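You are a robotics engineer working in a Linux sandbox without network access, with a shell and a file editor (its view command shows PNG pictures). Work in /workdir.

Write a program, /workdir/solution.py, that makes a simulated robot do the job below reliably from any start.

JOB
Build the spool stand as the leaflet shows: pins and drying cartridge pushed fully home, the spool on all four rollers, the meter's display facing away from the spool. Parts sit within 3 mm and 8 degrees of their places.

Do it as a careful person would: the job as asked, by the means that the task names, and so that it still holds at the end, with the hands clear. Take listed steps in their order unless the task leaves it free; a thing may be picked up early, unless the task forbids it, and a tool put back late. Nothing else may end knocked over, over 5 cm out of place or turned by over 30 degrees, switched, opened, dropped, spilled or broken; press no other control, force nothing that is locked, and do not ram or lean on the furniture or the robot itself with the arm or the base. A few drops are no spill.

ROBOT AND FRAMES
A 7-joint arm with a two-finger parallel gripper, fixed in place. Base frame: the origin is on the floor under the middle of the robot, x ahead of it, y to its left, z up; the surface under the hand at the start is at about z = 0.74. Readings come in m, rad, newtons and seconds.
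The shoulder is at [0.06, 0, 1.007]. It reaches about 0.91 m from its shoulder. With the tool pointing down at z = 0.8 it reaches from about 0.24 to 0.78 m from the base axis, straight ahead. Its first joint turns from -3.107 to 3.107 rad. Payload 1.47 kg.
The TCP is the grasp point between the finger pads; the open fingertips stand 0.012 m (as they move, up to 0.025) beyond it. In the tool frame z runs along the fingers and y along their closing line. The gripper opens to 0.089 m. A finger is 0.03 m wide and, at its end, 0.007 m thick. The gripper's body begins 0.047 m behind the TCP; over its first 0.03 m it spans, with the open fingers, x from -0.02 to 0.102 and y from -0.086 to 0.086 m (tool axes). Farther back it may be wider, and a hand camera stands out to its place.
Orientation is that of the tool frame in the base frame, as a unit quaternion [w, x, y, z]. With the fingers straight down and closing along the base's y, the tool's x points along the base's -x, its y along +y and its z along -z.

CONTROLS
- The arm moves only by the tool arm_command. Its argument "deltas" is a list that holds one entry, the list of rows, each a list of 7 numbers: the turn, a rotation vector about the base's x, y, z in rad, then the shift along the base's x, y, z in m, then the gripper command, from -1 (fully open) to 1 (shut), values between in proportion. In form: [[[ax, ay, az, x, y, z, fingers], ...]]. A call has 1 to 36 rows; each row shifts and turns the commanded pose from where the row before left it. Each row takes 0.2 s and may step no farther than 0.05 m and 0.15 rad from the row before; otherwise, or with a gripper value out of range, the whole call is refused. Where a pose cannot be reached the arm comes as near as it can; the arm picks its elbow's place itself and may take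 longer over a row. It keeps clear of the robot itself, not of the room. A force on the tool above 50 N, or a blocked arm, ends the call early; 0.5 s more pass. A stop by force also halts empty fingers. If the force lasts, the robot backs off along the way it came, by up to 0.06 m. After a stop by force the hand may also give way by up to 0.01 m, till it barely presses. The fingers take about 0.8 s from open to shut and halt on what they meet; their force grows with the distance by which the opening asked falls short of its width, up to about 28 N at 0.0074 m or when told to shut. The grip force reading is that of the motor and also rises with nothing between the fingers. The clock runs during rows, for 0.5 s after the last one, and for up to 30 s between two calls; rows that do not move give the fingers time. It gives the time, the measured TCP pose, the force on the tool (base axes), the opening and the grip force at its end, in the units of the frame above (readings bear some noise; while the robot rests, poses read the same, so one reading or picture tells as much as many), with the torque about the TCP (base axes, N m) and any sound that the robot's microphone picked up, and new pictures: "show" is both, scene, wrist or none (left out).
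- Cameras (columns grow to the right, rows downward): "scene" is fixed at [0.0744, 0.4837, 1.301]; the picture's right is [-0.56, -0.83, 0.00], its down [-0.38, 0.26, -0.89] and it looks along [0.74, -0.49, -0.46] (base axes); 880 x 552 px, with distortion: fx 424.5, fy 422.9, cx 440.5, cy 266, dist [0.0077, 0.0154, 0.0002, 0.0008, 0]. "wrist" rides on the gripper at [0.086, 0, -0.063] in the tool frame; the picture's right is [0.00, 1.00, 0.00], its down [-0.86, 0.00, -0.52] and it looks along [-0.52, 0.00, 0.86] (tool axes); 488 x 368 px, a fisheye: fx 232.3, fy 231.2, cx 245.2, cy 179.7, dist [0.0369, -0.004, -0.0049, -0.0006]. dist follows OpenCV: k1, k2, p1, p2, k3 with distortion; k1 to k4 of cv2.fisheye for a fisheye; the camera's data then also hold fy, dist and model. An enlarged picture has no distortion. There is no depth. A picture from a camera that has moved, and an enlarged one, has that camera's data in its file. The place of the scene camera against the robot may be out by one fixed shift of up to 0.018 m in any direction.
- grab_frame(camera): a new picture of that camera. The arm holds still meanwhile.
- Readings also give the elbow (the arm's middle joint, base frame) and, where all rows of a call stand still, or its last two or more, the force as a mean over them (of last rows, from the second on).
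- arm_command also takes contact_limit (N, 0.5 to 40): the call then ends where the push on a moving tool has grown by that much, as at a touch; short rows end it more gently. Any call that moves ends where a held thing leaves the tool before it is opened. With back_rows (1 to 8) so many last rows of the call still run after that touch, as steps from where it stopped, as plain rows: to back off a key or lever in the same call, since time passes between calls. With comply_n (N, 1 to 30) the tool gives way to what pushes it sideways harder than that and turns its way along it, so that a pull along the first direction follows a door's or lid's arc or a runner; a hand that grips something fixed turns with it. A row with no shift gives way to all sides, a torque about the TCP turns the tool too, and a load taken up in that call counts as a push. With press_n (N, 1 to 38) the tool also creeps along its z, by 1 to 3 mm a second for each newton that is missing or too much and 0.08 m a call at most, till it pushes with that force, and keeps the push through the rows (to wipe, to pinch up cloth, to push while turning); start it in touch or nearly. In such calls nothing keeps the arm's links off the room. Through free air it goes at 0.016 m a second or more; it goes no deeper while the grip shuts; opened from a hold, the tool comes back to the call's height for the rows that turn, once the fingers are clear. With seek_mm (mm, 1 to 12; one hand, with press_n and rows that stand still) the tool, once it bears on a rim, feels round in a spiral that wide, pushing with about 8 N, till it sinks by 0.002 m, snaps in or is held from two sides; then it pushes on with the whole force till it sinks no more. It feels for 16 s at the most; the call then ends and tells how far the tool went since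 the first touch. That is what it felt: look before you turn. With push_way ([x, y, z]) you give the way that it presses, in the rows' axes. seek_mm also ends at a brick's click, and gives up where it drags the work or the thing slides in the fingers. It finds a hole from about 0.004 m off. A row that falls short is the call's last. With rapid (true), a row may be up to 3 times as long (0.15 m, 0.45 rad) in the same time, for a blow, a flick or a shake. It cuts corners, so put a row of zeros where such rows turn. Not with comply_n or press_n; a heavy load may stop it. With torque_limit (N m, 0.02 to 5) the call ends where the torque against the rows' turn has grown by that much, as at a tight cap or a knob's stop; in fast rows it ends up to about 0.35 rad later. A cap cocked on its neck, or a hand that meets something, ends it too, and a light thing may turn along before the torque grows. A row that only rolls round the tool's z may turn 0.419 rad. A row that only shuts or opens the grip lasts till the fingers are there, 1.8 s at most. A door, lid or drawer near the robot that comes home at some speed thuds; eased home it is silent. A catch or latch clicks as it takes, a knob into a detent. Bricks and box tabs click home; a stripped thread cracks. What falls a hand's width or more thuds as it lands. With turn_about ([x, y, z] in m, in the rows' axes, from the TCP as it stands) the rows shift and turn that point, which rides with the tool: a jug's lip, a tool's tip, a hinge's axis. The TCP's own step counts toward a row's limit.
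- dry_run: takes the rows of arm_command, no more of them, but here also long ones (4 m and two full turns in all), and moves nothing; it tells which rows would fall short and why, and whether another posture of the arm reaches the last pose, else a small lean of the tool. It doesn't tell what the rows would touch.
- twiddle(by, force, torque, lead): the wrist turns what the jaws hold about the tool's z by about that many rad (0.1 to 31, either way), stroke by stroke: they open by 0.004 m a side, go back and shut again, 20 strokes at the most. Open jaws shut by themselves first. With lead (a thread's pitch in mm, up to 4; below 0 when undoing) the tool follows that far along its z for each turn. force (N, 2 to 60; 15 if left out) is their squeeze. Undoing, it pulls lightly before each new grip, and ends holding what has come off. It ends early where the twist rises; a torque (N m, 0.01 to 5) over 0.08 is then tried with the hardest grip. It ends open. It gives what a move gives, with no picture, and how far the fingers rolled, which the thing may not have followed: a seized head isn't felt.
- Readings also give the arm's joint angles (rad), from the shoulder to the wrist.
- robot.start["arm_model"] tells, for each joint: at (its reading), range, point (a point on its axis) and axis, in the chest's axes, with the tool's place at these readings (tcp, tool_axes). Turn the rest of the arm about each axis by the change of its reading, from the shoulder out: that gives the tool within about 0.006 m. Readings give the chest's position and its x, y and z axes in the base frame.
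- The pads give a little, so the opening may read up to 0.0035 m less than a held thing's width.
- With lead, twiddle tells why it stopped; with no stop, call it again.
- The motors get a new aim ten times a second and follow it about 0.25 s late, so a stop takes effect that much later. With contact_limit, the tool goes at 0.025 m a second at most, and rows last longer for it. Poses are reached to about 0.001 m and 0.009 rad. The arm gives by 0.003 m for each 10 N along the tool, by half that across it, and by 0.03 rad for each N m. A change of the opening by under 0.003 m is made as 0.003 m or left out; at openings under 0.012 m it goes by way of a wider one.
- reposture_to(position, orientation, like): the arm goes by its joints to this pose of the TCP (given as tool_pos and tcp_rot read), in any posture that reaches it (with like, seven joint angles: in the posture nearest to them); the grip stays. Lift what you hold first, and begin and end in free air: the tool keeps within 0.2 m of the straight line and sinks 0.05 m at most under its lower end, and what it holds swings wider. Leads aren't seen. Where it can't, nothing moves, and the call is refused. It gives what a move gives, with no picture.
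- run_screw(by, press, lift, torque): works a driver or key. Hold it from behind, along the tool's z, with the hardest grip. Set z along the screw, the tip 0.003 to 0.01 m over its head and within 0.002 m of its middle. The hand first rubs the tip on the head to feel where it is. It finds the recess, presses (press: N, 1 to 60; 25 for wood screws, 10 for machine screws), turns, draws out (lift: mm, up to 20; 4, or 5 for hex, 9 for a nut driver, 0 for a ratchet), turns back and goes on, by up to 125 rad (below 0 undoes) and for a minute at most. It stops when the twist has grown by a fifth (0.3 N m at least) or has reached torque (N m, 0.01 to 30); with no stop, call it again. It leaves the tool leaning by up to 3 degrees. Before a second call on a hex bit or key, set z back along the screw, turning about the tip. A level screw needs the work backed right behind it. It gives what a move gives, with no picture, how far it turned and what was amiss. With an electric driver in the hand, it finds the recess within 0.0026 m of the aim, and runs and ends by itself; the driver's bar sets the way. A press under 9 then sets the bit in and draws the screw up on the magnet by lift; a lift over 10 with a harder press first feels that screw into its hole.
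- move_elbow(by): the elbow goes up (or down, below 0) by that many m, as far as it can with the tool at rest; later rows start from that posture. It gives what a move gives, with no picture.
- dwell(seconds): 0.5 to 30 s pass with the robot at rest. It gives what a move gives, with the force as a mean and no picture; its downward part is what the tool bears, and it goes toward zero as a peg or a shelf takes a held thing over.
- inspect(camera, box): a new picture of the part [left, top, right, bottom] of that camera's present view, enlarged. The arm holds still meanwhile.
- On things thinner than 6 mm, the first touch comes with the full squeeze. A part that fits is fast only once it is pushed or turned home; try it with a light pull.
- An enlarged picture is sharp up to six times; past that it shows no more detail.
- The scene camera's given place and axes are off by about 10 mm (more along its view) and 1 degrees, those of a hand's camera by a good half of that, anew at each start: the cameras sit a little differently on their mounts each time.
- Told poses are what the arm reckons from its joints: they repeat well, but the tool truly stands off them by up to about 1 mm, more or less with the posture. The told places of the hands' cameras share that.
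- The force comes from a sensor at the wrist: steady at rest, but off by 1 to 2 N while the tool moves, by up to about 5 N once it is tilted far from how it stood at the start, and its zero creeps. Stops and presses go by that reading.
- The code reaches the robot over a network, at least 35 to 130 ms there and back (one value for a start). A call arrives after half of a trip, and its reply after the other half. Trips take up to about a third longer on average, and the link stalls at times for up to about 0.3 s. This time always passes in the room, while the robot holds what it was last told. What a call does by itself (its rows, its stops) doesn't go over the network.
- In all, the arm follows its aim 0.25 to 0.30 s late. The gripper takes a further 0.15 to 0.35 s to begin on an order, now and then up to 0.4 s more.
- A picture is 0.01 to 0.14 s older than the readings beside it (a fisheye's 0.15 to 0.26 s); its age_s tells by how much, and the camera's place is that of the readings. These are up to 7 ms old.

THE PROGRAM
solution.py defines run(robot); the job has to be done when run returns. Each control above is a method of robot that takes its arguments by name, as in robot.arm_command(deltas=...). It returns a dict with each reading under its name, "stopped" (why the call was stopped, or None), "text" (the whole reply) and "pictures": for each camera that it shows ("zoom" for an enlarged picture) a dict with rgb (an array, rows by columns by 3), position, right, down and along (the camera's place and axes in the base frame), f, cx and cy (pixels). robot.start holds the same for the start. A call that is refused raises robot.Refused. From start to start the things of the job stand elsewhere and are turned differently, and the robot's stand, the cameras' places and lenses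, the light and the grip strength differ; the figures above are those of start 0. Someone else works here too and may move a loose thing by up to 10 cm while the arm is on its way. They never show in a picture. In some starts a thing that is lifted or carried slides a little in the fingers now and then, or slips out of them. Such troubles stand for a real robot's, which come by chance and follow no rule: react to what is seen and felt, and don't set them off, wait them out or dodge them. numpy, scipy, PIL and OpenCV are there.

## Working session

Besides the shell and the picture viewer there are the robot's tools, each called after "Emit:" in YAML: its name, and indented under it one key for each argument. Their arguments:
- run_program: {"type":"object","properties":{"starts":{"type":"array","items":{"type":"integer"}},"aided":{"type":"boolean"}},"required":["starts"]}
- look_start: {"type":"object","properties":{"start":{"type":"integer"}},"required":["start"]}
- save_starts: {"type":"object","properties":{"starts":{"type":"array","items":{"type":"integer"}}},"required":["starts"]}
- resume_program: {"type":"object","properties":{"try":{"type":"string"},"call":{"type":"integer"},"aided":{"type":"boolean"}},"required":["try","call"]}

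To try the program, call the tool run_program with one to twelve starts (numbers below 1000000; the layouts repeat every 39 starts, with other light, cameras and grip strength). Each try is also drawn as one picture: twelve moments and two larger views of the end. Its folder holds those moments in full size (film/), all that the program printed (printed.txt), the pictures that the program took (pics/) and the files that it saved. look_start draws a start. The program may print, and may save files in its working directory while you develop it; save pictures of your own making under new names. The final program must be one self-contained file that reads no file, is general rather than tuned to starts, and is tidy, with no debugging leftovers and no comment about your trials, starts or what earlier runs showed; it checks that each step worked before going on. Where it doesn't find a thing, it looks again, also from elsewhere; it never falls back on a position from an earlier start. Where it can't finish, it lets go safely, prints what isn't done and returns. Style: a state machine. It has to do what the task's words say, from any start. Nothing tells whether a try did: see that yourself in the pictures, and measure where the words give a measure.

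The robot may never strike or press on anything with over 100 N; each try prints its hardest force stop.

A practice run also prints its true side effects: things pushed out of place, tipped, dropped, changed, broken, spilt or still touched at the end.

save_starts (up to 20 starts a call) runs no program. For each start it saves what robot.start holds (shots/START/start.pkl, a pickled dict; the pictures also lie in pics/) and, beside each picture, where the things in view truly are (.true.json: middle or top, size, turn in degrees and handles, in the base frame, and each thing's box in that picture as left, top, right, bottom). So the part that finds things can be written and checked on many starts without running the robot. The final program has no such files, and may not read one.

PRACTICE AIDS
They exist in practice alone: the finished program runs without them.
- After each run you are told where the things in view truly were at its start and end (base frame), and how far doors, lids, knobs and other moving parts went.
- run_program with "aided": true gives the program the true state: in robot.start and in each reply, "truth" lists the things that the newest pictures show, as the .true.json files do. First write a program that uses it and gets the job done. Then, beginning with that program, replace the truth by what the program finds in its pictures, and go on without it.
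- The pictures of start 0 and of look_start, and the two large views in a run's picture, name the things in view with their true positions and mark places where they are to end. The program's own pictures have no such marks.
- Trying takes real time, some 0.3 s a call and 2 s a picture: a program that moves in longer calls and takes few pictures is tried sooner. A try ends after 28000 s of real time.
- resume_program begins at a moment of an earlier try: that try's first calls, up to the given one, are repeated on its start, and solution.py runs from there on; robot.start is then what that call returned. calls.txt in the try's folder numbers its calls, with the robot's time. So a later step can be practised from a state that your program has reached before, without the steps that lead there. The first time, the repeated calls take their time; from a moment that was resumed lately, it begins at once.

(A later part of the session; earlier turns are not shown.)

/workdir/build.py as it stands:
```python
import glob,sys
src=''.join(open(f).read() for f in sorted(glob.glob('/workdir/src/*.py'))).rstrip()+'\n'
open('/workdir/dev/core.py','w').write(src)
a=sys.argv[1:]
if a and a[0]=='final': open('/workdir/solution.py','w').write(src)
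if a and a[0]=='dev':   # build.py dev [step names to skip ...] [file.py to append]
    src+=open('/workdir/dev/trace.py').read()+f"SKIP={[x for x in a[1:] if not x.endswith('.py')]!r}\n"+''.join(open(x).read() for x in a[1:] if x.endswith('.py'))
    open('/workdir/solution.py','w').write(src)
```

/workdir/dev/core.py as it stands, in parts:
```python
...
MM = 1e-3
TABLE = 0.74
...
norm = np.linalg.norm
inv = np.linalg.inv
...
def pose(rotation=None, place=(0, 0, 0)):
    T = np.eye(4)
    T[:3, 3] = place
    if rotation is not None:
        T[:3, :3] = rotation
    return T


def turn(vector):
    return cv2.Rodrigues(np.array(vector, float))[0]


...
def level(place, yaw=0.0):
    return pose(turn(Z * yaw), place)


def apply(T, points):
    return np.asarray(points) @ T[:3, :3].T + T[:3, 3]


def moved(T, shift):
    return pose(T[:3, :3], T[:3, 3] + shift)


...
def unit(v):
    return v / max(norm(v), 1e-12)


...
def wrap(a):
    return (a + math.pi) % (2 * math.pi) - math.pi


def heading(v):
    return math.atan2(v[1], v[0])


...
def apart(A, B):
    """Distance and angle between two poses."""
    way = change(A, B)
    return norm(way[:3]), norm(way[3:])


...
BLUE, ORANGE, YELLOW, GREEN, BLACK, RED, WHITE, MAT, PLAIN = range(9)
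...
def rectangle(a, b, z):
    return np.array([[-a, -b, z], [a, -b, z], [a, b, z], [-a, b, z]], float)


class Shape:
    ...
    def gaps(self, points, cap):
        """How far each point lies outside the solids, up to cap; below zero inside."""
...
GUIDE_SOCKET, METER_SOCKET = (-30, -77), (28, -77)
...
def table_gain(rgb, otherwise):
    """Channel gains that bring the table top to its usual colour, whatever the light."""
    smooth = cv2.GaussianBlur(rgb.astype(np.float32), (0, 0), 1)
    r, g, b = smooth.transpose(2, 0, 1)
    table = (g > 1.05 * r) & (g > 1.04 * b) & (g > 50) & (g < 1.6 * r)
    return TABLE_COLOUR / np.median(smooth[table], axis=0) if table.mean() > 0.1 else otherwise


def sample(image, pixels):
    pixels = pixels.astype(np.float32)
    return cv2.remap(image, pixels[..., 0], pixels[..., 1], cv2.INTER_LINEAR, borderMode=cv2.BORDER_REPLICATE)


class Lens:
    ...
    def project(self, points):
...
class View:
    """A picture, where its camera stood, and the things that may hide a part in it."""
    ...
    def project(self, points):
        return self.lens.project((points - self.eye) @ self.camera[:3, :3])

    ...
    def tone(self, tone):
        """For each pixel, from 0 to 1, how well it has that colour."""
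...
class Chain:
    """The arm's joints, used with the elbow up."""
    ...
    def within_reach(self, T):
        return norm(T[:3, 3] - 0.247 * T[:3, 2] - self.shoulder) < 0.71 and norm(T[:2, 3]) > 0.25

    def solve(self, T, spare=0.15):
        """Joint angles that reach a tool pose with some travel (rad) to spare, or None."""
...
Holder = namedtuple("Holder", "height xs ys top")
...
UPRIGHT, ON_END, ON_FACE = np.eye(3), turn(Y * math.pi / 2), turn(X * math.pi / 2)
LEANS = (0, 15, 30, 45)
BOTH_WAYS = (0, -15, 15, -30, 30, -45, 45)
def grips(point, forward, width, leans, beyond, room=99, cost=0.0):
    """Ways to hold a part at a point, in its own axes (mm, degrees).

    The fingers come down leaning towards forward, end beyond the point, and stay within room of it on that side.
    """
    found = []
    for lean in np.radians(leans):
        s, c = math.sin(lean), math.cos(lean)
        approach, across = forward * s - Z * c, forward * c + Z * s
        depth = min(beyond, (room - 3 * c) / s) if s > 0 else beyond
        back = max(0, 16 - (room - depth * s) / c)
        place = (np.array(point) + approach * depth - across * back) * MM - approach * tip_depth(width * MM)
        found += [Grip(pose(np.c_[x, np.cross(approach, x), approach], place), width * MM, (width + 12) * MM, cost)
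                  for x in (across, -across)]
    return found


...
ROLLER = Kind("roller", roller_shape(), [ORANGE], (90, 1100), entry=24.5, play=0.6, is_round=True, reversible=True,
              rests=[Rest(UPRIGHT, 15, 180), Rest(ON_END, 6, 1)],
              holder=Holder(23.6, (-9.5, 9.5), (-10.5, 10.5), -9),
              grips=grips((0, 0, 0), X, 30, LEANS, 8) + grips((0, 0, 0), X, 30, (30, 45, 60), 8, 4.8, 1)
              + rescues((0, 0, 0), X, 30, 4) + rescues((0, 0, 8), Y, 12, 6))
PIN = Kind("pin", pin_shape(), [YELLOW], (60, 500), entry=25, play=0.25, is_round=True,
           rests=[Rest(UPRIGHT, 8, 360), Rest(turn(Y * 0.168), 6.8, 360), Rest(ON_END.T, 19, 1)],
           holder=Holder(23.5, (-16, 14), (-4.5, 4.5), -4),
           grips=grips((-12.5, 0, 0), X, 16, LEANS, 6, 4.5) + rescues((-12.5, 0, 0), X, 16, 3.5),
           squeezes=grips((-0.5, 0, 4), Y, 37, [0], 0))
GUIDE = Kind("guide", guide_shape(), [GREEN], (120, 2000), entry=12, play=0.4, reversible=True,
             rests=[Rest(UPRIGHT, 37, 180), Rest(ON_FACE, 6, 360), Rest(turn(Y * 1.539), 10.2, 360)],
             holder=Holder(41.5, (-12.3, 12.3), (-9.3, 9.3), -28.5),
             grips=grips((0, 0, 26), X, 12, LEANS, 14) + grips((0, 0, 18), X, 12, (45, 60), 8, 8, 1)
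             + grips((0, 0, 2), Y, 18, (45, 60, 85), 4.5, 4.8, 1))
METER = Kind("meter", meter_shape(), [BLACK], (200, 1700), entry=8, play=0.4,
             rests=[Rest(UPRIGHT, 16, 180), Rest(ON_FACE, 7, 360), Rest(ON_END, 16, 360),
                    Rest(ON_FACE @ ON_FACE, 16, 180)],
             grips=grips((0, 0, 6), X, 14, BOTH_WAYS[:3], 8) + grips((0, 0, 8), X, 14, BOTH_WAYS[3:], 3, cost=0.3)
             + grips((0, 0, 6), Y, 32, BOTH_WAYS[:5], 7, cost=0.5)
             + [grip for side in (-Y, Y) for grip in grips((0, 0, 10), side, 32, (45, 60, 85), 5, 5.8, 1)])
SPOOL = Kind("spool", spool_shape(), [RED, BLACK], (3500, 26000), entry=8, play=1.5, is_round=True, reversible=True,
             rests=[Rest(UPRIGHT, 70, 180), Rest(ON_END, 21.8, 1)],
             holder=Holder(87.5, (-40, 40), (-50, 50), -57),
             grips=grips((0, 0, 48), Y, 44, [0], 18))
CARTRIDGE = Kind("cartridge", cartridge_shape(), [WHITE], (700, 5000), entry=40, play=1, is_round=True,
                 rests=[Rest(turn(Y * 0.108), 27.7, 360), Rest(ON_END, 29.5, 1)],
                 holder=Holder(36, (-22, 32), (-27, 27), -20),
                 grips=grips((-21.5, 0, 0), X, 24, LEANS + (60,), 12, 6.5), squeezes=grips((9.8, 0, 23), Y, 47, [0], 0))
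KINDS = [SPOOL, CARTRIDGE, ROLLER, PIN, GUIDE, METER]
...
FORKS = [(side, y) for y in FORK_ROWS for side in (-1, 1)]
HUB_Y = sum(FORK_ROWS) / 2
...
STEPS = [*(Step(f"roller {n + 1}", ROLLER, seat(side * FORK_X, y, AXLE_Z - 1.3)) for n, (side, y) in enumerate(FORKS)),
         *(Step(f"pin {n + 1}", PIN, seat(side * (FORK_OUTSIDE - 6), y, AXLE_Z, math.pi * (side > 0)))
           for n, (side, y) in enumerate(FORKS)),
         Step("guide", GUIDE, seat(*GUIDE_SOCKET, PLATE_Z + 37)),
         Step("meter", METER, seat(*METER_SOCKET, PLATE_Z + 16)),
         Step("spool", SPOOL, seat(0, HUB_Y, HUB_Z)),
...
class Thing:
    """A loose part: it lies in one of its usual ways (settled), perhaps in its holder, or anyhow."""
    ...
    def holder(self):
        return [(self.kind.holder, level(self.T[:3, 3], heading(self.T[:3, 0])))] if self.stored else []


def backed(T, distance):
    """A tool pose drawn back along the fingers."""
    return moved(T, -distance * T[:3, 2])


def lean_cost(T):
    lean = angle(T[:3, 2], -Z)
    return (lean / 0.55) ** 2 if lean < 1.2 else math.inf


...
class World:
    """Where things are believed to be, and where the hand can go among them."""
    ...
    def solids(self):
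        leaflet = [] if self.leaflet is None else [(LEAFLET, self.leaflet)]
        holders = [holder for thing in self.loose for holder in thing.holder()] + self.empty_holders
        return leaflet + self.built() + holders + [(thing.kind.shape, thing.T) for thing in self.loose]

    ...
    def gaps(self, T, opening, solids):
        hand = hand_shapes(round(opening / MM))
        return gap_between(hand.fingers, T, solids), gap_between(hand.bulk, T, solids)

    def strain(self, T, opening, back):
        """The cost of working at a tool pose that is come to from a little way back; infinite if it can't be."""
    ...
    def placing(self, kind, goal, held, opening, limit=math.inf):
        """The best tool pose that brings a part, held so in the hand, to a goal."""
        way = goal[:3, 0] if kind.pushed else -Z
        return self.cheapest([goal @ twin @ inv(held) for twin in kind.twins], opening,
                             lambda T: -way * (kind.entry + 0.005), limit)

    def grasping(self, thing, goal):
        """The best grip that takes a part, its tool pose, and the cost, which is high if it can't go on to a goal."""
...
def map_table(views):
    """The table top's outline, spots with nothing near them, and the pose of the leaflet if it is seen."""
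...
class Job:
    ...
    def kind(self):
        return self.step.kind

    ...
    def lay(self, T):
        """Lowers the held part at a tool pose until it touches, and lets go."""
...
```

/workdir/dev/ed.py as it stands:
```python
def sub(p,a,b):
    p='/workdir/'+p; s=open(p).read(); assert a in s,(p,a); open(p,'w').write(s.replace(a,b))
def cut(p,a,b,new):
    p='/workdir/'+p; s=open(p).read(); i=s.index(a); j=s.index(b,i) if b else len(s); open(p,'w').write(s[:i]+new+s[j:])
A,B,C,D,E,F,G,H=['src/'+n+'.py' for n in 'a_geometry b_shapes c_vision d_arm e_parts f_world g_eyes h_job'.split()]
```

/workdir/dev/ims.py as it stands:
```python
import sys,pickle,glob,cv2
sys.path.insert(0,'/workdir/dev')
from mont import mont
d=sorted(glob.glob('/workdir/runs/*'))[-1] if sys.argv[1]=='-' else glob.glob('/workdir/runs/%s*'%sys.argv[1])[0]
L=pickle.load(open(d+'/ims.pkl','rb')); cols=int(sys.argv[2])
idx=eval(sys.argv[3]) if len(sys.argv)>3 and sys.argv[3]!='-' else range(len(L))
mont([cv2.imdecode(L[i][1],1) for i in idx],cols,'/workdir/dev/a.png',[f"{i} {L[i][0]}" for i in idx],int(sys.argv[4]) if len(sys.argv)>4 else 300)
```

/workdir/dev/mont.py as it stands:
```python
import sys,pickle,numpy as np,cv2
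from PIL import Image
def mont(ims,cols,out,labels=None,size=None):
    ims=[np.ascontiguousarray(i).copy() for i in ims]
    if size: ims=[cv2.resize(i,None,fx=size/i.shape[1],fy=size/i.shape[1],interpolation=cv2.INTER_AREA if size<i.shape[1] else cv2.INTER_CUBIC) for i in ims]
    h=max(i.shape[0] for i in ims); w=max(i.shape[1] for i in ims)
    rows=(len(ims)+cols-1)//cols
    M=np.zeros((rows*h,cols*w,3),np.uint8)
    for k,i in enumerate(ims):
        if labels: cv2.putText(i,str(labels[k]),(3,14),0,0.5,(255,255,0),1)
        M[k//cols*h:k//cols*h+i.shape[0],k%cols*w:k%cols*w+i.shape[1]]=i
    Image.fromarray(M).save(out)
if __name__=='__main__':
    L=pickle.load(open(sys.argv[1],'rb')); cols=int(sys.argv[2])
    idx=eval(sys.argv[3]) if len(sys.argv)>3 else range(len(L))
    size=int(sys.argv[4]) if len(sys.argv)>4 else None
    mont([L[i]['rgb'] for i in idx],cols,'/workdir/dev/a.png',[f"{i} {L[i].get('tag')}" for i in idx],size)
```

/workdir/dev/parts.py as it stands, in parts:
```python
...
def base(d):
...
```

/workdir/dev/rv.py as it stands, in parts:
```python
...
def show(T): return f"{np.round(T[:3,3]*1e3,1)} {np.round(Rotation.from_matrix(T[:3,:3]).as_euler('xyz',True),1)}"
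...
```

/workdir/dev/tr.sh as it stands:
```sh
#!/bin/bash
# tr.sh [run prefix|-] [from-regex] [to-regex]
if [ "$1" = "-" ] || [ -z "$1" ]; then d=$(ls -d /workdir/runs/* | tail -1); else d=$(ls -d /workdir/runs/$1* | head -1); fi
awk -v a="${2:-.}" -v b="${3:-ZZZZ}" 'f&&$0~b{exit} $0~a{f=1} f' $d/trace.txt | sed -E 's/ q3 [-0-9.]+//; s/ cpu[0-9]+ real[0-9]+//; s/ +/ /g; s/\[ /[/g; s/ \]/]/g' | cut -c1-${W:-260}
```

```bash
cd /workdir; PYTHONPATH=dev python3 - <<'E'
from ed import *
sub(D,'< 0.71 and norm','< 0.725 and norm')
E
python3 build.py dev
cat > dev/lay.py <<'E'
import sys,json,os; sys.path.insert(0,'/workdir/dev')
from rv import *
NM={'orange roller':ROLLER,'yellow axle pin':PIN,'small red spool':SPOOL,'white drying cartridge':CARTRIDGE,'green filament guide':GUIDE,'damp meter':METER}
def truth(k):
    L=[]
    for f in sorted(glob.glob(f'/workdir/shots/{k}/pics/*.true.json')):
        for t in json.load(open(f))['things']:
            if not any(t['name']==u['name'] and t['centre']==u['centre'] for u in L): L.append(t)
    return L
def world(k):
    st=pickle.load(open(f'/workdir/shots/{k}/start.pkl','rb')); w=World(Chain(st)); L=truth(k)
    for t in L:
        c,y=np.array(t['centre']),math.radians(t['yaw'])
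        if t['name']=='roller stand base': w.base=level((*c[:2],TABLE),y)
        elif t['name'] in NM:
            K=NM[t['name']]
            if K is METER and t['tilt']>45: w.loose.append(Thing(K,level(c,y)@pose(ON_END),True)); continue
            if K is PIN:
                r=min((np.array(u['centre']) for u in L if u['name']=='orange roller'),key=lambda p:norm(p-c))
                y+=math.pi*(turn(Z*y)[:,0]@(r-c)<0)
            if K is CARTRIDGE:
                r=[u for u in L if u['name']=='cartridge rest']
                if r: y=math.radians(r[0]['yaw']+180)
            w.loose.append(Thing(K,level(c,y+(math.pi/2 if K is ROLLER else 0)),True,bool(K.holder)))
    f=f'/workdir/shots/{k}/table.pkl'
    if not os.path.exists(f):
        pickle.dump(map_table([View(p,table_gain(p['rgb'],np.ones(3,np.float32))) for n,p in st['pictures'].items() if n=='scene']),open(f,'wb'))
    w.table,w.bare_spots,w.leaflet=pickle.load(open(f,'rb'))
    return w
E
cat > dev/plan_all.py <<'E'
from lay import *
import time
def plan(k):
    w=world(k); out=[]; t0=time.time()
    for step in STEPS:
        goal=w.goal(step); things=[t for t in w.loose if t.kind is step.kind]
        if not things: out.append('  ?  '); w.seated[step.name]=step.seat; continue
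        g,T,c,th=min([(*w.grasping(t,goal),t) for t in things],key=lambda p:p[2]+apart(p[3].T,goal)[0])
        out.append('%5.1f'%c); w.loose.remove(th); w.empty_holders+=th.holder(); w.seated[step.name]=step.seat
    print(k,'r%.2f'%norm(w.base[:2,3]),'L' if w.leaflet is not None else '-',' '.join(out),'%.0fs'%(time.time()-t0),flush=True)
if __name__=='__main__':
    from multiprocessing import Pool
    Pool(2).map(plan,eval(sys.argv[1]) if len(sys.argv)>1 else range(39),1)
E
cd dev; OMP_NUM_THREADS=1 python3 plan_all.py | sort -n
```

```text
0 r0.47 L   0.1   0.0   0.1   0.0   0.1   0.0   0.1   0.0   0.2   0.1   0.8   0.7 3s
1 r0.61 L   0.0   0.0   0.0   0.0   0.0   0.1   0.0   0.2   0.1   0.2   0.8   0.9 3s
2 r0.58 L   0.1   0.0   0.1   0.0   0.2   0.1   0.2   0.1   0.2   0.1   0.8   0.7 3s
3 r0.54 L   0.0   0.0   0.0   0.0   0.2   0.1   0.1   0.3   0.2   0.1   0.8   0.7 3s
4 r0.68 L   4.5   0.7   inf   inf  20.0   0.5   inf   inf   inf  20.0  20.8   inf 81s
5 r0.65 L   0.0   0.0   0.0   0.0   0.0   0.1   0.1   0.0   0.2   0.0   0.8  20.4 2s
6 r0.52 L   0.9   0.5   inf   inf  20.0   0.2   inf   inf   inf   inf   0.8   inf 74s
7 r0.55 L  20.1  20.3   inf   inf  20.0  20.0   inf   inf   inf   inf  20.9   inf 121s
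8 r0.56 L  21.1  21.1   inf   inf  20.2  20.2   inf   inf  23.1  20.0   inf  23.8 106s
9 r0.51 L   0.0   0.0   0.0   0.6   0.1   0.0   0.1   0.0   0.1   0.2   0.8   1.2 5s
10 r0.62 -   0.0   0.0   0.0   0.0   0.2   0.1   0.0   0.1   0.2   0.1   0.9   0.8 3s
11 r0.50 L   0.0   0.0   0.0   0.1   0.1   0.0   0.1   0.0   0.2   0.0   0.8   0.7 3s
12 r0.43 L   0.0   0.0   0.0   0.0   0.0   0.1   0.0   0.1   0.2   0.3   0.8   0.7 3s
13 r0.65 -   0.1   0.0   0.1   0.2   0.5   0.1   0.4   0.1   0.6   0.1   0.8   0.8 4s
14 r0.68 L   0.1   0.0   0.1   0.3   0.1   0.0   0.1   0.3   6.1  20.0   1.7   0.8 4s
15 r0.57 L  20.0  20.0   inf   inf  20.0   0.9   inf   inf   inf  20.3  20.9   inf 109s
16 r0.52 L   0.1   0.0   0.0   0.0   0.1   0.1   0.1   0.1   0.7   0.6   0.9   0.7 3s
17 r0.63 L   0.0   0.0   0.0   0.0   0.2   0.1   0.2   0.1   0.2   0.2   1.2   0.7 3s
18 r0.57 L   0.0   0.0   0.0   0.0   0.1   0.1   0.1   0.0   0.2   0.0   0.9   0.7 3s
19 r0.65 L   0.0   0.0   0.0   0.2   0.0   0.1   0.0   0.1   0.2   5.3   0.9   0.7 4s
20 r0.55 L   0.0   0.0   0.0   0.0   0.1   0.0   0.4   0.0   0.2   0.0   0.8   0.7 3s
21 r0.59 L   0.0   0.0   0.2   0.1   0.1   0.1   1.0   0.1   0.2   0.1   0.9   0.7 4s
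22 r0.67 L   0.0   0.0   0.0   0.0   0.1   0.0   0.1   0.0   0.6   0.2   1.2  20.4 3s
23 r0.41 L   0.0   0.0   0.0   0.0   0.1   0.0   0.1   0.0   0.2   0.0   0.8   0.7 3s
24 r0.52 L   0.0   0.0   0.0   0.4   0.1   0.1   0.1   0.5   0.2   0.0   0.8   0.7 3s
25 r0.51 L   0.2   0.5   inf   inf   0.6   0.0   inf   inf   inf   inf   0.8   inf 65s
26 r0.47 L   0.0   0.0   0.0   0.0   0.1   0.2   0.1   0.1   0.2   0.0   0.8   0.7 2s
27 r0.63 L   0.0   0.0   0.0   0.0   0.0   0.1   0.0   0.2   0.2   0.3   0.9   0.9 3s
28 r0.70 L   0.0   0.0   0.0   0.0   1.2   0.0   0.1   0.2   0.6   0.2   1.2   0.9 3s
29 r0.46 L   0.0   0.0   0.0   0.0   0.0   0.1   0.2   0.2   inf   0.3   1.2   inf 3s
30 r0.50 L   0.0   0.0   0.0   0.0   0.0   0.2   0.0   0.1   0.2   0.2   0.9   0.9 2s
31 r0.44 L   0.0   0.0   0.0   0.2   0.1   0.0   0.1   0.0   0.1   0.3   0.8   0.7 3s
32 r0.62 L   0.0   0.0   0.0   0.0   0.0   0.0   0.1   0.1   0.2   0.2   1.7   0.7 2s
33 r0.71 -   0.1   0.0   0.0   0.6   1.1   0.1   0.2   0.1   0.6   0.2   1.0   inf 4s
34 r0.46 L   0.0   0.0   0.0   0.0   0.1   0.2   0.1   0.0   0.2   0.0   0.8   0.7 3s
35 r0.41 L   0.0   0.0   0.0   0.0   0.1   0.0   0.1   0.1   0.1   0.0   0.8   0.8 2s
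36 r0.65 L   0.0   0.0   0.0   0.1   0.0   0.1   0.1   0.1   0.2   inf   1.2   inf 2s
37 r0.71 L   2.5   3.6   inf   inf   0.9  20.0   inf   inf   inf   inf  20.9   inf 65s
38 r0.50 L  20.0  20.1   inf   inf  20.0  20.1   inf   inf  20.2  20.0   inf  20.4 110s
```

```bash
cd /workdir/dev; cat > t12.py <<'E'
from lay import *
import core
ims=[]
for k in range(39):
    st=pickle.load(open(f'/workdir/shots/{k}/start.pkl','rb')); p=st['pictures']['scene']; v=View(p,table_gain(p['rgb'],np.ones(3,np.float32)))
    w=world(k); L=truth(k)
    # direct model search: sheet 426x305 leaning back, white inside, not white just outside of its left/lower edge
    hue,sat,val=(v.tone(WHITE),*v.maps['hsv'])[1:]
    g=cv2.GaussianBlur(v.rgb.mean(2),(0,0),1); best=(-1e9,None)
    a=np.linspace(-.2,.2,20); s,c=math.sin(math.radians(35)),math.cos(math.radians(35))
    def P3(x,h): return np.c_[x,h*s+0*x,h*c+0*x]
    h=np.linspace(.02,.28,12)
    ins=np.vstack([P3(a,.008),P3(a,.295),P3(0*h-.205,h),P3(0*h+.205,h)]); out=np.vstack([np.c_[a,0*a-.008,0*a],P3(a,.315),P3(0*h-.222,h),P3(0*h+.222,h)])
    b=heading(w.base[:3,3])
    for yaw in b-math.pi/2+np.radians(np.arange(-40,41,3)):
        R=turn(Z*yaw); G=np.array([w.base[:3,3]+R@[x,y,0] for x in np.arange(-.25,.25,.008) for y in np.arange(.06,.4,.008)])
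        A=sample(g,v.project(G[:,None]+ins@R.T)); B=sample(g,v.project(G[:,None]+out@R.T)); sc=np.clip(A-B,-30,30).mean(1)
        if sc.max()>best[0]: best=(sc.max(),pose(R,G[sc.argmax()]))
    T=best[1]; pickle.dump((w.table,w.bare_spots,T),open(f'/workdir/shots/{k}/table.pkl','wb'))
    print(k,'%.0f'%best[0],np.round(T[:2,3]*1e3),round(math.degrees(heading(T[:3,0]))),end=' | ')
E
python3 t12.py;  OMP_NUM_THREADS=1 python3 plan_all.py | sort -n | awk '{m=0; for(i=4;i<=15;i++) if($i=="inf"||$i>1.5) m=1; if(m) print}'
```

```text
0 21 [769.  47.] -100 | 1 26 [601. 530.] -42 | 2 17 [428. 693.] -52 | 3 25 [736.  -6.] -91 | 4 20 [542. 665.] -43 | 5 17 [606. 491.] -42 | 6 12 [668. 409.] -65 | 7 19 [460. 635.] -44 | 8 29 [665. 529.] -60 | 9 25 [449. 665.] -45 | 10 10 [650. 505.] -53 | 11 22 [663. 505.] -36 | 12 19 [789. -27.] -86 | 13 13 [650. 470.] -53 | 14 26 [536. 689.] -57 | 15 15 [531. 614.] -54 | 16 22 [575. 631.] -44 | 17 10 [609. 640.] -56 | 18 23 [522. 721.] -48 | 19 27 [614. 540.] -45 | 20 15 [893. 311.] -80 | 21 22 [612. 506.] -49 | 22 24 [627. 585.] -36 | 23 19 [701. 169.] -88 | 24 23 [751.  17.] -89 | 25 25 [618. 542.] -55 | 26 22 [629. 516.] -31 | 27 22 [559. 657.] -37 | 28 21 [438. 722.] -37 | 29 21 [504. 616.] -44 | 30 12 [600. 562.] -50 | 31 20 [714. -84.] -81 | 32 27 [648. 577.] -35 | 33 6 [570. 570.] -57 | 34 16 [559. 655.] -48 | 35 22 [784. -77.] -103 | 36 16 [681. 760.] -46 | 37 10 [625. 594.] -52 | 38 13 [553. 714.] -72 | 5 r0.65 L   0.0   0.0   0.0   0.0   0.0   0.7   0.1   0.7   0.2   0.0   0.8  20.4 2s
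8 r0.56 L   0.0   0.1   0.1   0.0   0.1   0.1   0.1   0.1   2.0   0.0   0.9   0.8 2s
14 r0.68 L   0.1   0.0   0.1   0.3   0.1   0.0   0.1   0.3   6.1  20.0   1.7   0.8 3s
19 r0.65 L   0.0   0.0   0.0   0.2   0.0   0.1   0.0   0.1   0.2   5.3   0.9   0.7 3s
22 r0.67 L   0.0   0.0   0.0   0.0   0.1   0.0   0.1   0.0   0.6   0.2   1.2  20.4 3s
32 r0.62 L   0.0   0.0   0.0   0.0   0.0   0.0   0.1   0.1   0.2   0.2   1.7   0.7 2s
33 r0.71 L   0.1   0.0   0.0   0.6  20.0   0.1   0.4   0.1   0.6   0.2   1.0   inf 13s
36 r0.65 L   0.0   0.0   0.0   0.1   0.0   0.1   0.1   0.1   0.2   inf   1.2   inf 2s
37 r0.71 L   0.0   0.0   0.2   0.2   0.1   0.1   0.2   0.2   0.2   5.2   1.0   0.8 3s
```

```bash
cd /workdir/dev; cat > top.py <<'E'
from lay import *
def top(k,S=420):
    w=world(k); im=np.full((S,S,3),235,np.uint8); c=w.base[:2,3]*0.85; sc=S/.9
    px=lambda p:np.round(np.c_[-(p[:,1]-c[1]),-(p[:,0]-c[0])]*sc+S/2).astype(np.int32)
    for t in truth(k):
        if any(x in t['name'] for x in('holder','rest','chock')):
            q=apply(level(t['centre'],math.radians(t['yaw'])),rectangle(t['size'][0]/2,t['size'][1]/2,0)); cv2.fillConvexPoly(im,px(q),(190,190,190))
    for sh,T in w.solids():
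        for cs,tone in zip(sh.corners,sh.tones):
            cv2.polylines(im,[cv2.convexHull(px(apply(T,cs)))],True,{BLUE:(200,0,0),ORANGE:(0,120,255),YELLOW:(0,190,220),GREEN:(0,160,0),RED:(0,0,220)}.get(tone,(0,0,0)))
    cv2.arrowedLine(im,*map(tuple,px(apply(w.base,[[0,.025,0],[.09,.025,0]])).tolist()),(255,0,255),2)
    cv2.circle(im,tuple(px(w.chain.shoulder[None])[0].tolist()),int(.714*sc),(120,120,120)); cv2.circle(im,tuple(px(w.chain.shoulder[None])[0].tolist()),5,(0,0,0),-1)
    cv2.putText(im,str(k),(5,20),0,.7,(0,0,0),2); return im
ks=eval(sys.argv[1]); ims=[top(k) for k in ks]; ims+=[ims[0]*0]*(-len(ims)%4)
cv2.imwrite('a.png',np.vstack([np.hstack(ims[i:i+4]) for i in range(0,len(ims),4)]))
print({t['name']:t['size'] for t in truth(ks[0]) if any(x in t['name'] for x in('holder','rest','chock'))})
E
python3 top.py "[5,14,22,33,36,19,37,8]"
```

```text
{'roller holder': [0.14, 0.11, 0.022], 'guide holder': [0.06, 0.11, 0.013]}
```

View /workdir/dev/a.png

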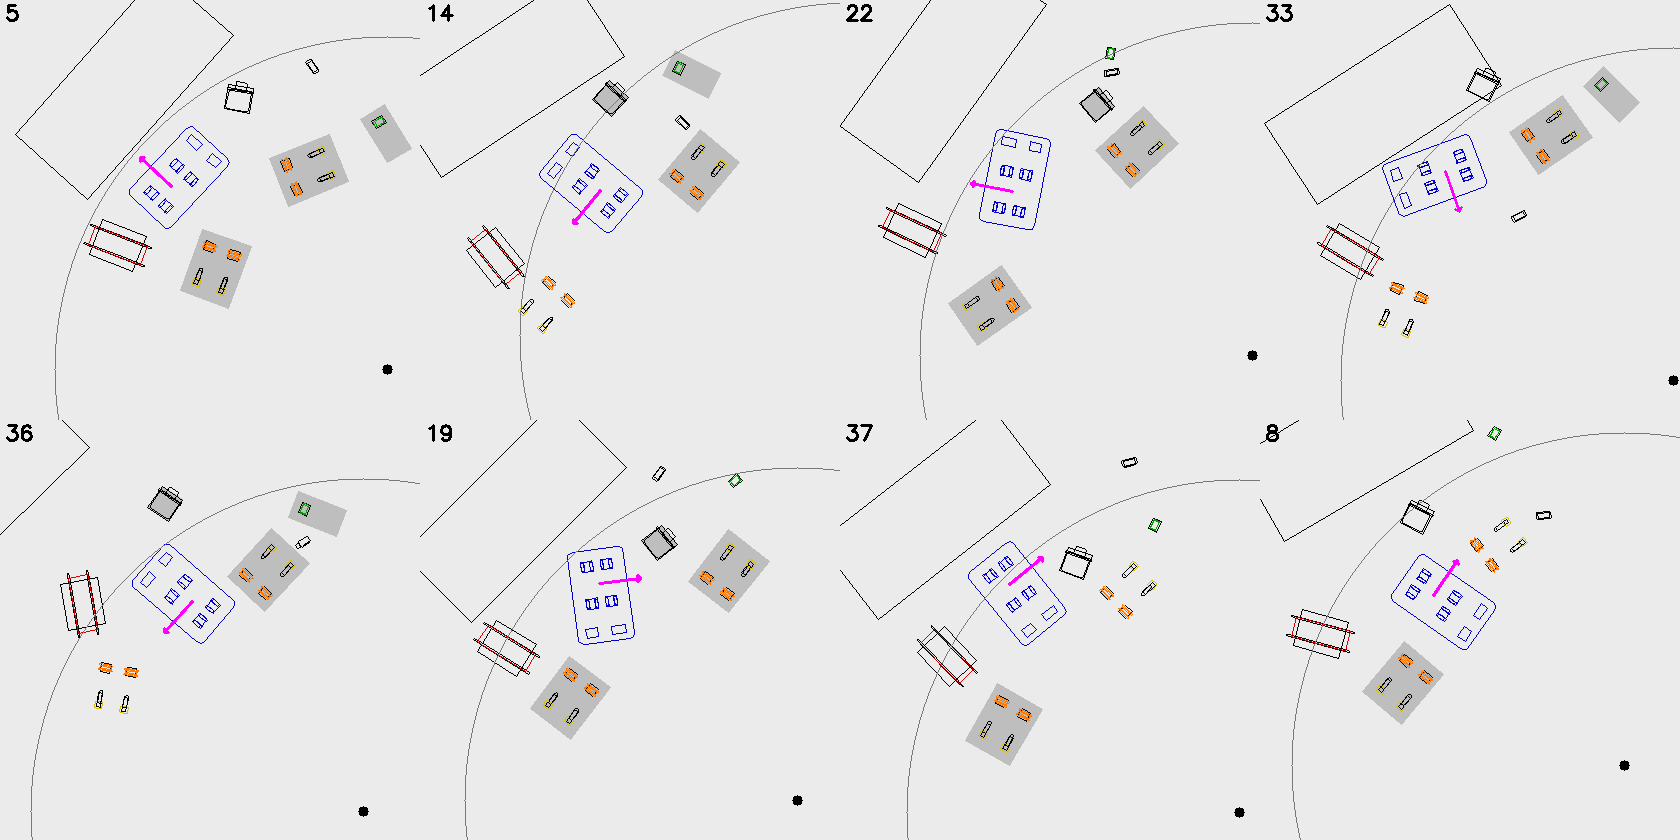

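```bash
cd /workdir/dev; cat > t13.py <<'E'
import plan_all,lay
from lay import *
def w2(k):
    w=lay.world(k); w.base=moved(w.base,-.042*unit((w.base[:3,3]-w.chain.shoulder)*[1,1,0]))
    if k==33: w.leaflet=moved(w.leaflet,w.leaflet[:3,1]*.09)
    return w
plan_all.world=w2
for k in (5,14,22,33,36,19,37,8): plan_all.plan(k)
print([ (t['name'],t['centre'],t['size'],t['yaw'],t['tilt']) for t in truth(36) if 'cart' in t['name'] or 'meter' in t['name']])
for k in range(39):
    w=world(k)
    for t in w.loose:
        d=t.T[:3,3]-w.chain.shoulder; r=norm(d[:2])
        if r>.70 and t.kind is not SPOOL: print(k,t.kind.name,'%.3f'%r,'axis vs radial %.0f'%math.degrees(wrap(heading(t.T[:3,0])-heading(d))),end=' | ')
E
python3 t13.py; cd ..; W=100 dev/tr.sh 024_start32 | grep -E "(identify|refit) cartridge"
```

```text
5 r0.61 L   0.0   0.0   0.1   0.0   0.0   0.1   0.1   0.0   0.2   0.0   0.8  20.4 2s
14 r0.64 L   0.1   0.0   0.1   0.3   0.1   0.1   0.1   0.3   0.2   0.0   1.7   0.8 2s
22 r0.63 L   0.0   0.0   0.0   0.0   0.1   0.0   0.1   0.0   0.6   0.2   1.2   1.1 2s
33 r0.67 L   0.0   0.0   0.0   0.6   0.0   0.1   0.1   0.1   0.2   0.2   1.0   inf 4s
36 r0.61 L   0.0   0.0   0.0   0.1   0.0   0.1   0.1   0.1   0.2   inf   1.2   inf 2s
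19 r0.61 L   0.0   0.0   0.0   0.2   0.1   0.1   0.0   0.1   0.2   5.3   0.9   0.7 3s
37 r0.67 L   0.0   0.0   0.1   0.1   0.1   0.1   0.1   0.1   0.2   5.2   0.9   0.8 3s
8 r0.52 L   0.0   0.1   0.0   0.1   0.1   0.1   0.1   0.1   2.0   0.0   0.9   0.8 2s
[('white drying cartridge', [0.724, 0.421, 0.776], [0.058, 0.058, 0.059], 146.0, 90), ('damp meter', [0.636, 0.13, 0.756], [0.032, 0.014, 0.032], -55.0, 90), ('cartridge rest', [0.72, 0.423, 0.748], [0.054, 0.052, 0.016], -34.0, 0)]
4 cartridge 0.715 axis vs radial 73 | 8 guide 0.763 axis vs radial -54 | 11 guide 0.704 axis vs radial -68 | 13 guide 0.726 axis vs radial -33 | 14 pin 0.701 axis vs radial -128 | 14 cartridge 0.728 axis vs radial 93 | 16 guide 0.731 axis vs radial -47 | 19 meter 0.762 axis vs radial -59 | 22 guide 0.716 axis vs radial -35 | 25 guide 0.723 axis vs radial -66 | 32 cartridge 0.721 axis vs radial 70 | 33 cartridge 0.755 axis vs radial 123 | 36 cartridge 0.786 axis vs radial 114 | 37 meter 0.786 axis vs radial -92 |  #14 identify cartridge [606.7 471.3 775.9] [-0. 0. 111.] d [-0.7 -0.3 -0.1 -0.1 -0.1 -87.4] m0.73 s
 #164 refit cartridge [606.6 470.4 775.5] [-0. -0. 110.9] d [-0.2 -1. -0.4 0.1 0. 69.] m0.64 s0.88 c
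```

```bash
cd /workdir/dev; cat > t13.py <<'E'
from lay import *
w=world(36); th=[t for t in w.loose if t.kind is METER][0]; w.loose=[t for t in w.loose if t.kind in(METER,SPOOL,CARTRIDGE)]
for g in METER.grips:
    T=th.T@g.T
    if lean_cost(T)<9 and g.opening>g.width+.01: print(g.width,'%.1f'%lean_cost(T),[w.chain.solve(x) is not None for x in(T,backed(T,.05))],np.array(w.gaps(T,g.opening,w.solids()))*1e3,'%.1f'%w.strain(T,g.opening,-.05*T[:3,2]))
E
python3 t13.py; cd ..; python3 dev/ims.py 024_start32 2 "[14,164]" 600
```

```text
0.014 3.6 [False, False] [  1.6  -36.27] inf
0.014 3.6 [False, False] [ 1.6  17.55] inf
0.014 2.0 [True, False] [ 3.71 -5.05] inf
0.014 2.0 [True, False] [ 3.71 16.56] inf
```

View /workdir/dev/a.png

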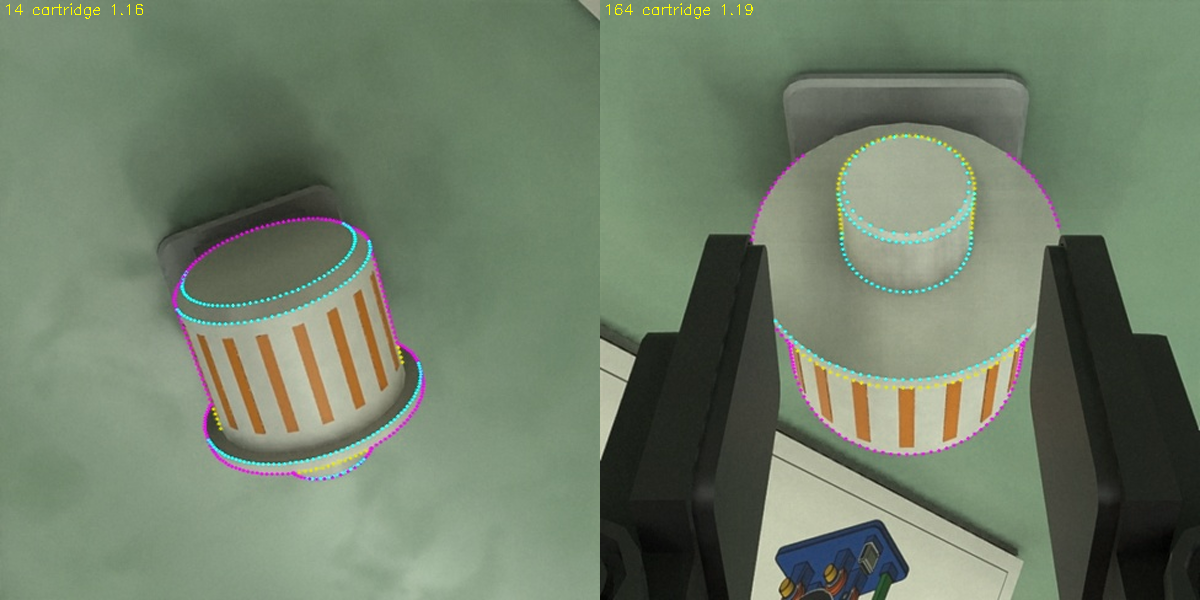

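```bash
cd /workdir; PYTHONPATH=dev python3 - <<'E'
from ed import *
sub(E,'(room - depth * s) / c)','(room - depth * s) / abs(c))')
sub(E,'holder=Holder(36, (-22, 32), (-27, 27), -20)','holder=Holder(36, (-11, 32), (-27, 27), -20)')
sub(E,'''grips=grips((-21.5, 0, 0), X, 24, LEANS + (60,), 12, 6.5), squeezes=''','''grips=grips((-21.5, 0, 0), X, 24, LEANS + (60,), 12, 6.5) + grips((-21.5, 0, 0), X, 24, (0, 7), 5, 2, 1),
                 squeezes=''')
sub(E,'''             + grips((0, 0, 6), Y, 32, BOTH_WAYS[:5], 7, cost=0.5)''','''             + grips((0, 0, 4), X, 14, (-60, 60, -90, 90, -135, 135), 2, cost=1)
             + grips((0, 0, 6), Y, 32, BOTH_WAYS[:5], 7, cost=0.5)''')
E
python3 build.py dev; cd dev; python3 - <<'E'
from lay import *
w,s=None,None
t=pickle.load(open('/workdir/shots/33/table.pkl','rb')); T=t[2]; pickle.dump((t[0],t[1],moved(T,T[:3,1]*.09)),open('/workdir/shots/33/table.pkl','wb'))
pts=np.array([(*GUIDE_SOCKET,0),(*METER_SOCKET,0),(95,HUB_Y,0)]+[(s*85,y,0) for s,y in FORKS])*MM
for k in range(39):
    w=world(k); d=norm((apply(w.base,pts)-w.chain.shoulder)[:,:2],axis=1)
    if d.max()>.68: print(k,np.round(d*1e3))
E
OMP_NUM_THREADS=1 python3 plan_all.py "[5,14,22,33,36,19,37,8,4,13,28]"| sort -n
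```

```text
4 [713. 666. 552. 727. 583. 692. 539.]
5 [581. 638. 701. 521. 691. 525. 694.]
10 [537. 502. 558. 620. 526. 683. 599.]
14 [721. 729. 647. 655. 682. 575. 606.]
17 [543. 512. 576. 626. 542. 692. 617.]
19 [569. 531. 582. 652. 551. 713. 622.]
22 [645. 694. 711. 565. 717. 529. 689.]
27 [596. 539. 512. 665. 504. 692. 540.]
28 [728. 678. 571. 752. 598. 726. 564.]
32 [530. 503. 577. 611. 541. 681. 618.]
33 [740. 692. 579. 756. 610. 723. 568.]
36 [686. 678. 572. 639. 612. 563. 532.]
37 [596. 589. 689. 669. 649. 746. 729.]
4 r0.68 L   0.0   0.0   0.0   0.0   0.1   0.1   0.0   0.1   0.6   1.0   0.8   0.8 2s
5 r0.65 L   0.0   0.0   0.0   0.0   0.0   0.7   0.1   0.7   0.2   0.0   0.8  20.4 3s
8 r0.56 L   0.0   0.1   0.1   0.0   0.1   0.1   0.1   0.1   2.0   0.0   0.9   0.8 2s
13 r0.65 L   0.1   0.0   0.1   0.2   0.5   0.1   0.4   0.1   0.6   0.1   0.8   0.8 3s
14 r0.68 L   0.1   0.0   0.1   0.3   0.1   0.0   0.1   0.3   6.1  20.0   1.7   0.8 4s
19 r0.65 L   0.0   0.0   0.0   0.2   0.0   0.1   0.0   0.1   0.2   5.3   0.9   0.7 3s
22 r0.67 L   0.0   0.0   0.0   0.0   0.1   0.0   0.1   0.0   0.6   0.2   1.2   2.1 3s
28 r0.70 L   0.0   0.0   0.0   0.0   1.1   0.0   0.1   0.2   0.6   0.2   1.2   0.9 3s
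33 r0.71 L   0.1   0.0   0.0   0.6   1.1   0.1   0.2   0.1   0.6   0.2   1.0   2.2 4s
36 r0.65 L   0.0   0.0   0.0   0.1   0.0   0.1   0.1   0.1   0.2  21.0   1.2   2.1 2s
37 r0.71 L   0.0   0.0   0.2   0.2   0.1   0.1   0.2   0.2   0.2   5.2   1.0   0.8 3s
```

```bash
cd /workdir/dev; cat > t13.py <<'E'
from lay import *
w=world(5); th=[t for t in w.loose if t.kind is CARTRIDGE][0]; w.loose=[th]
for s in STEPS[:-1]: w.seated[s.name]=s.seat
goal=w.goal(STEPS[-1]); way=goal[:3,0]
for g in CARTRIDGE.grips:
    T=goal@g.T
    if lean_cost(T)<1 and g.opening>g.width+.01:
        b=-way*.045
        print(show(g.T),[w.chain.solve(x) is not None for x in(T,moved(T,b),moved(T,Z*.05))],np.array(w.gaps(T,g.opening,w.solids()))*1e3,np.array(w.gaps(moved(T,b),g.opening,w.solids()))*1e3,'%.1f'%w.strain(T,g.opening,b), w.placing(CARTRIDGE,goal,inv(g.T),g.opening)[1])
E
python3 t13.py
```

```text
[-31.    0.   13.2] [180.   0.   0.] [False, False, False] [ 4.6  -3.98] [20.    1.63] inf inf
[-31.    0.   13.2] [180.   0. 180.] [True, True, True] [ 4.6  -3.98] [20.   18.99] inf inf
[-37.    0.    9.5] [180. -15.   0.] [False, False, False] [ 5.45 12.9 ] [20.    5.93] inf inf
[-37.    0.    9.5] [180.  15. 180.] [False, False, False] [ 5.45 12.9 ] [ 20.   -21.14] inf inf
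[-41.4   0.    8.5] [180. -30.   0.] [False, False, False] [  5.81 -12.63] [ 20.   -42.97] inf inf
[-41.4   0.    8.5] [180.  30. 180.] [False, False, False] [  5.81 -12.63] [ 20.   -51.87] inf inf
[-35.5   0.   20.2] [180.   0.   0.] [False, False, False] [9.1 2.2] [20.    7.53] inf inf
[-35.5   0.   20.2] [180.   0. 180.] [True, True, True] [9.1 2.2] [20.   18.41] inf inf
[-38.4   0.   31.4] [180.  -7.   0.] [False, False, False] [ 9.45 12.93] [20. 20.] inf inf
[-38.4   0.   31.4] [180.   7. 180.] [True, False, True] [ 9.45 14.44] [20.    5.03] inf inf
```

```bash
cd /workdir; PYTHONPATH=dev python3 - <<'E'
from ed import *
sub(E,'grips((-21.5, 0, 0), X, 24, (0, 7), 5, 2, 1)','grips((-25, 0, 0), X, 24, (0, 7), 4.5, 4.5, 1)')
E
python3 build.py dev; cd dev; python3 t13.py | tail -4; OMP_NUM_THREADS=1 python3 plan_all.py "[5,22,33,36]"| sort -n
```

```text
[-36.5   0.   20.7] [180.   0.   0.] [False, False, False] [10.1   3.32] [20.    8.54] inf 2.147002081898546
[-36.5   0.   20.7] [180.   0. 180.] [True, True, True] [10.1   3.22] [20.   17.77] 0.4 0.4221165308709374
[-39.4   0.   19.1] [180.  -7.   0.] [False, False, False] [10.43 12.4 ] [20.   16.91] inf inf
[-39.4   0.   19.1] [180.   7. 180.] [True, False, True] [10.43 11.69] [20.   -1.76] inf inf
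5 r0.65 L   0.0   0.0   0.0   0.0   0.0   0.7   0.1   0.7   0.2   0.0   0.8   1.6 3s
22 r0.67 L   0.0   0.0   0.0   0.0   0.1   0.0   0.1   0.0   0.6   0.2   1.2   1.8 3s
33 r0.71 L   0.1   0.0   0.0   0.6   1.1   0.1   0.2   0.1   0.6   0.2   1.0   2.3 4s
36 r0.65 L   0.0   0.0   0.0   0.1   0.0   0.1   0.1   0.1   0.2  21.0   1.2   2.3 2s
```

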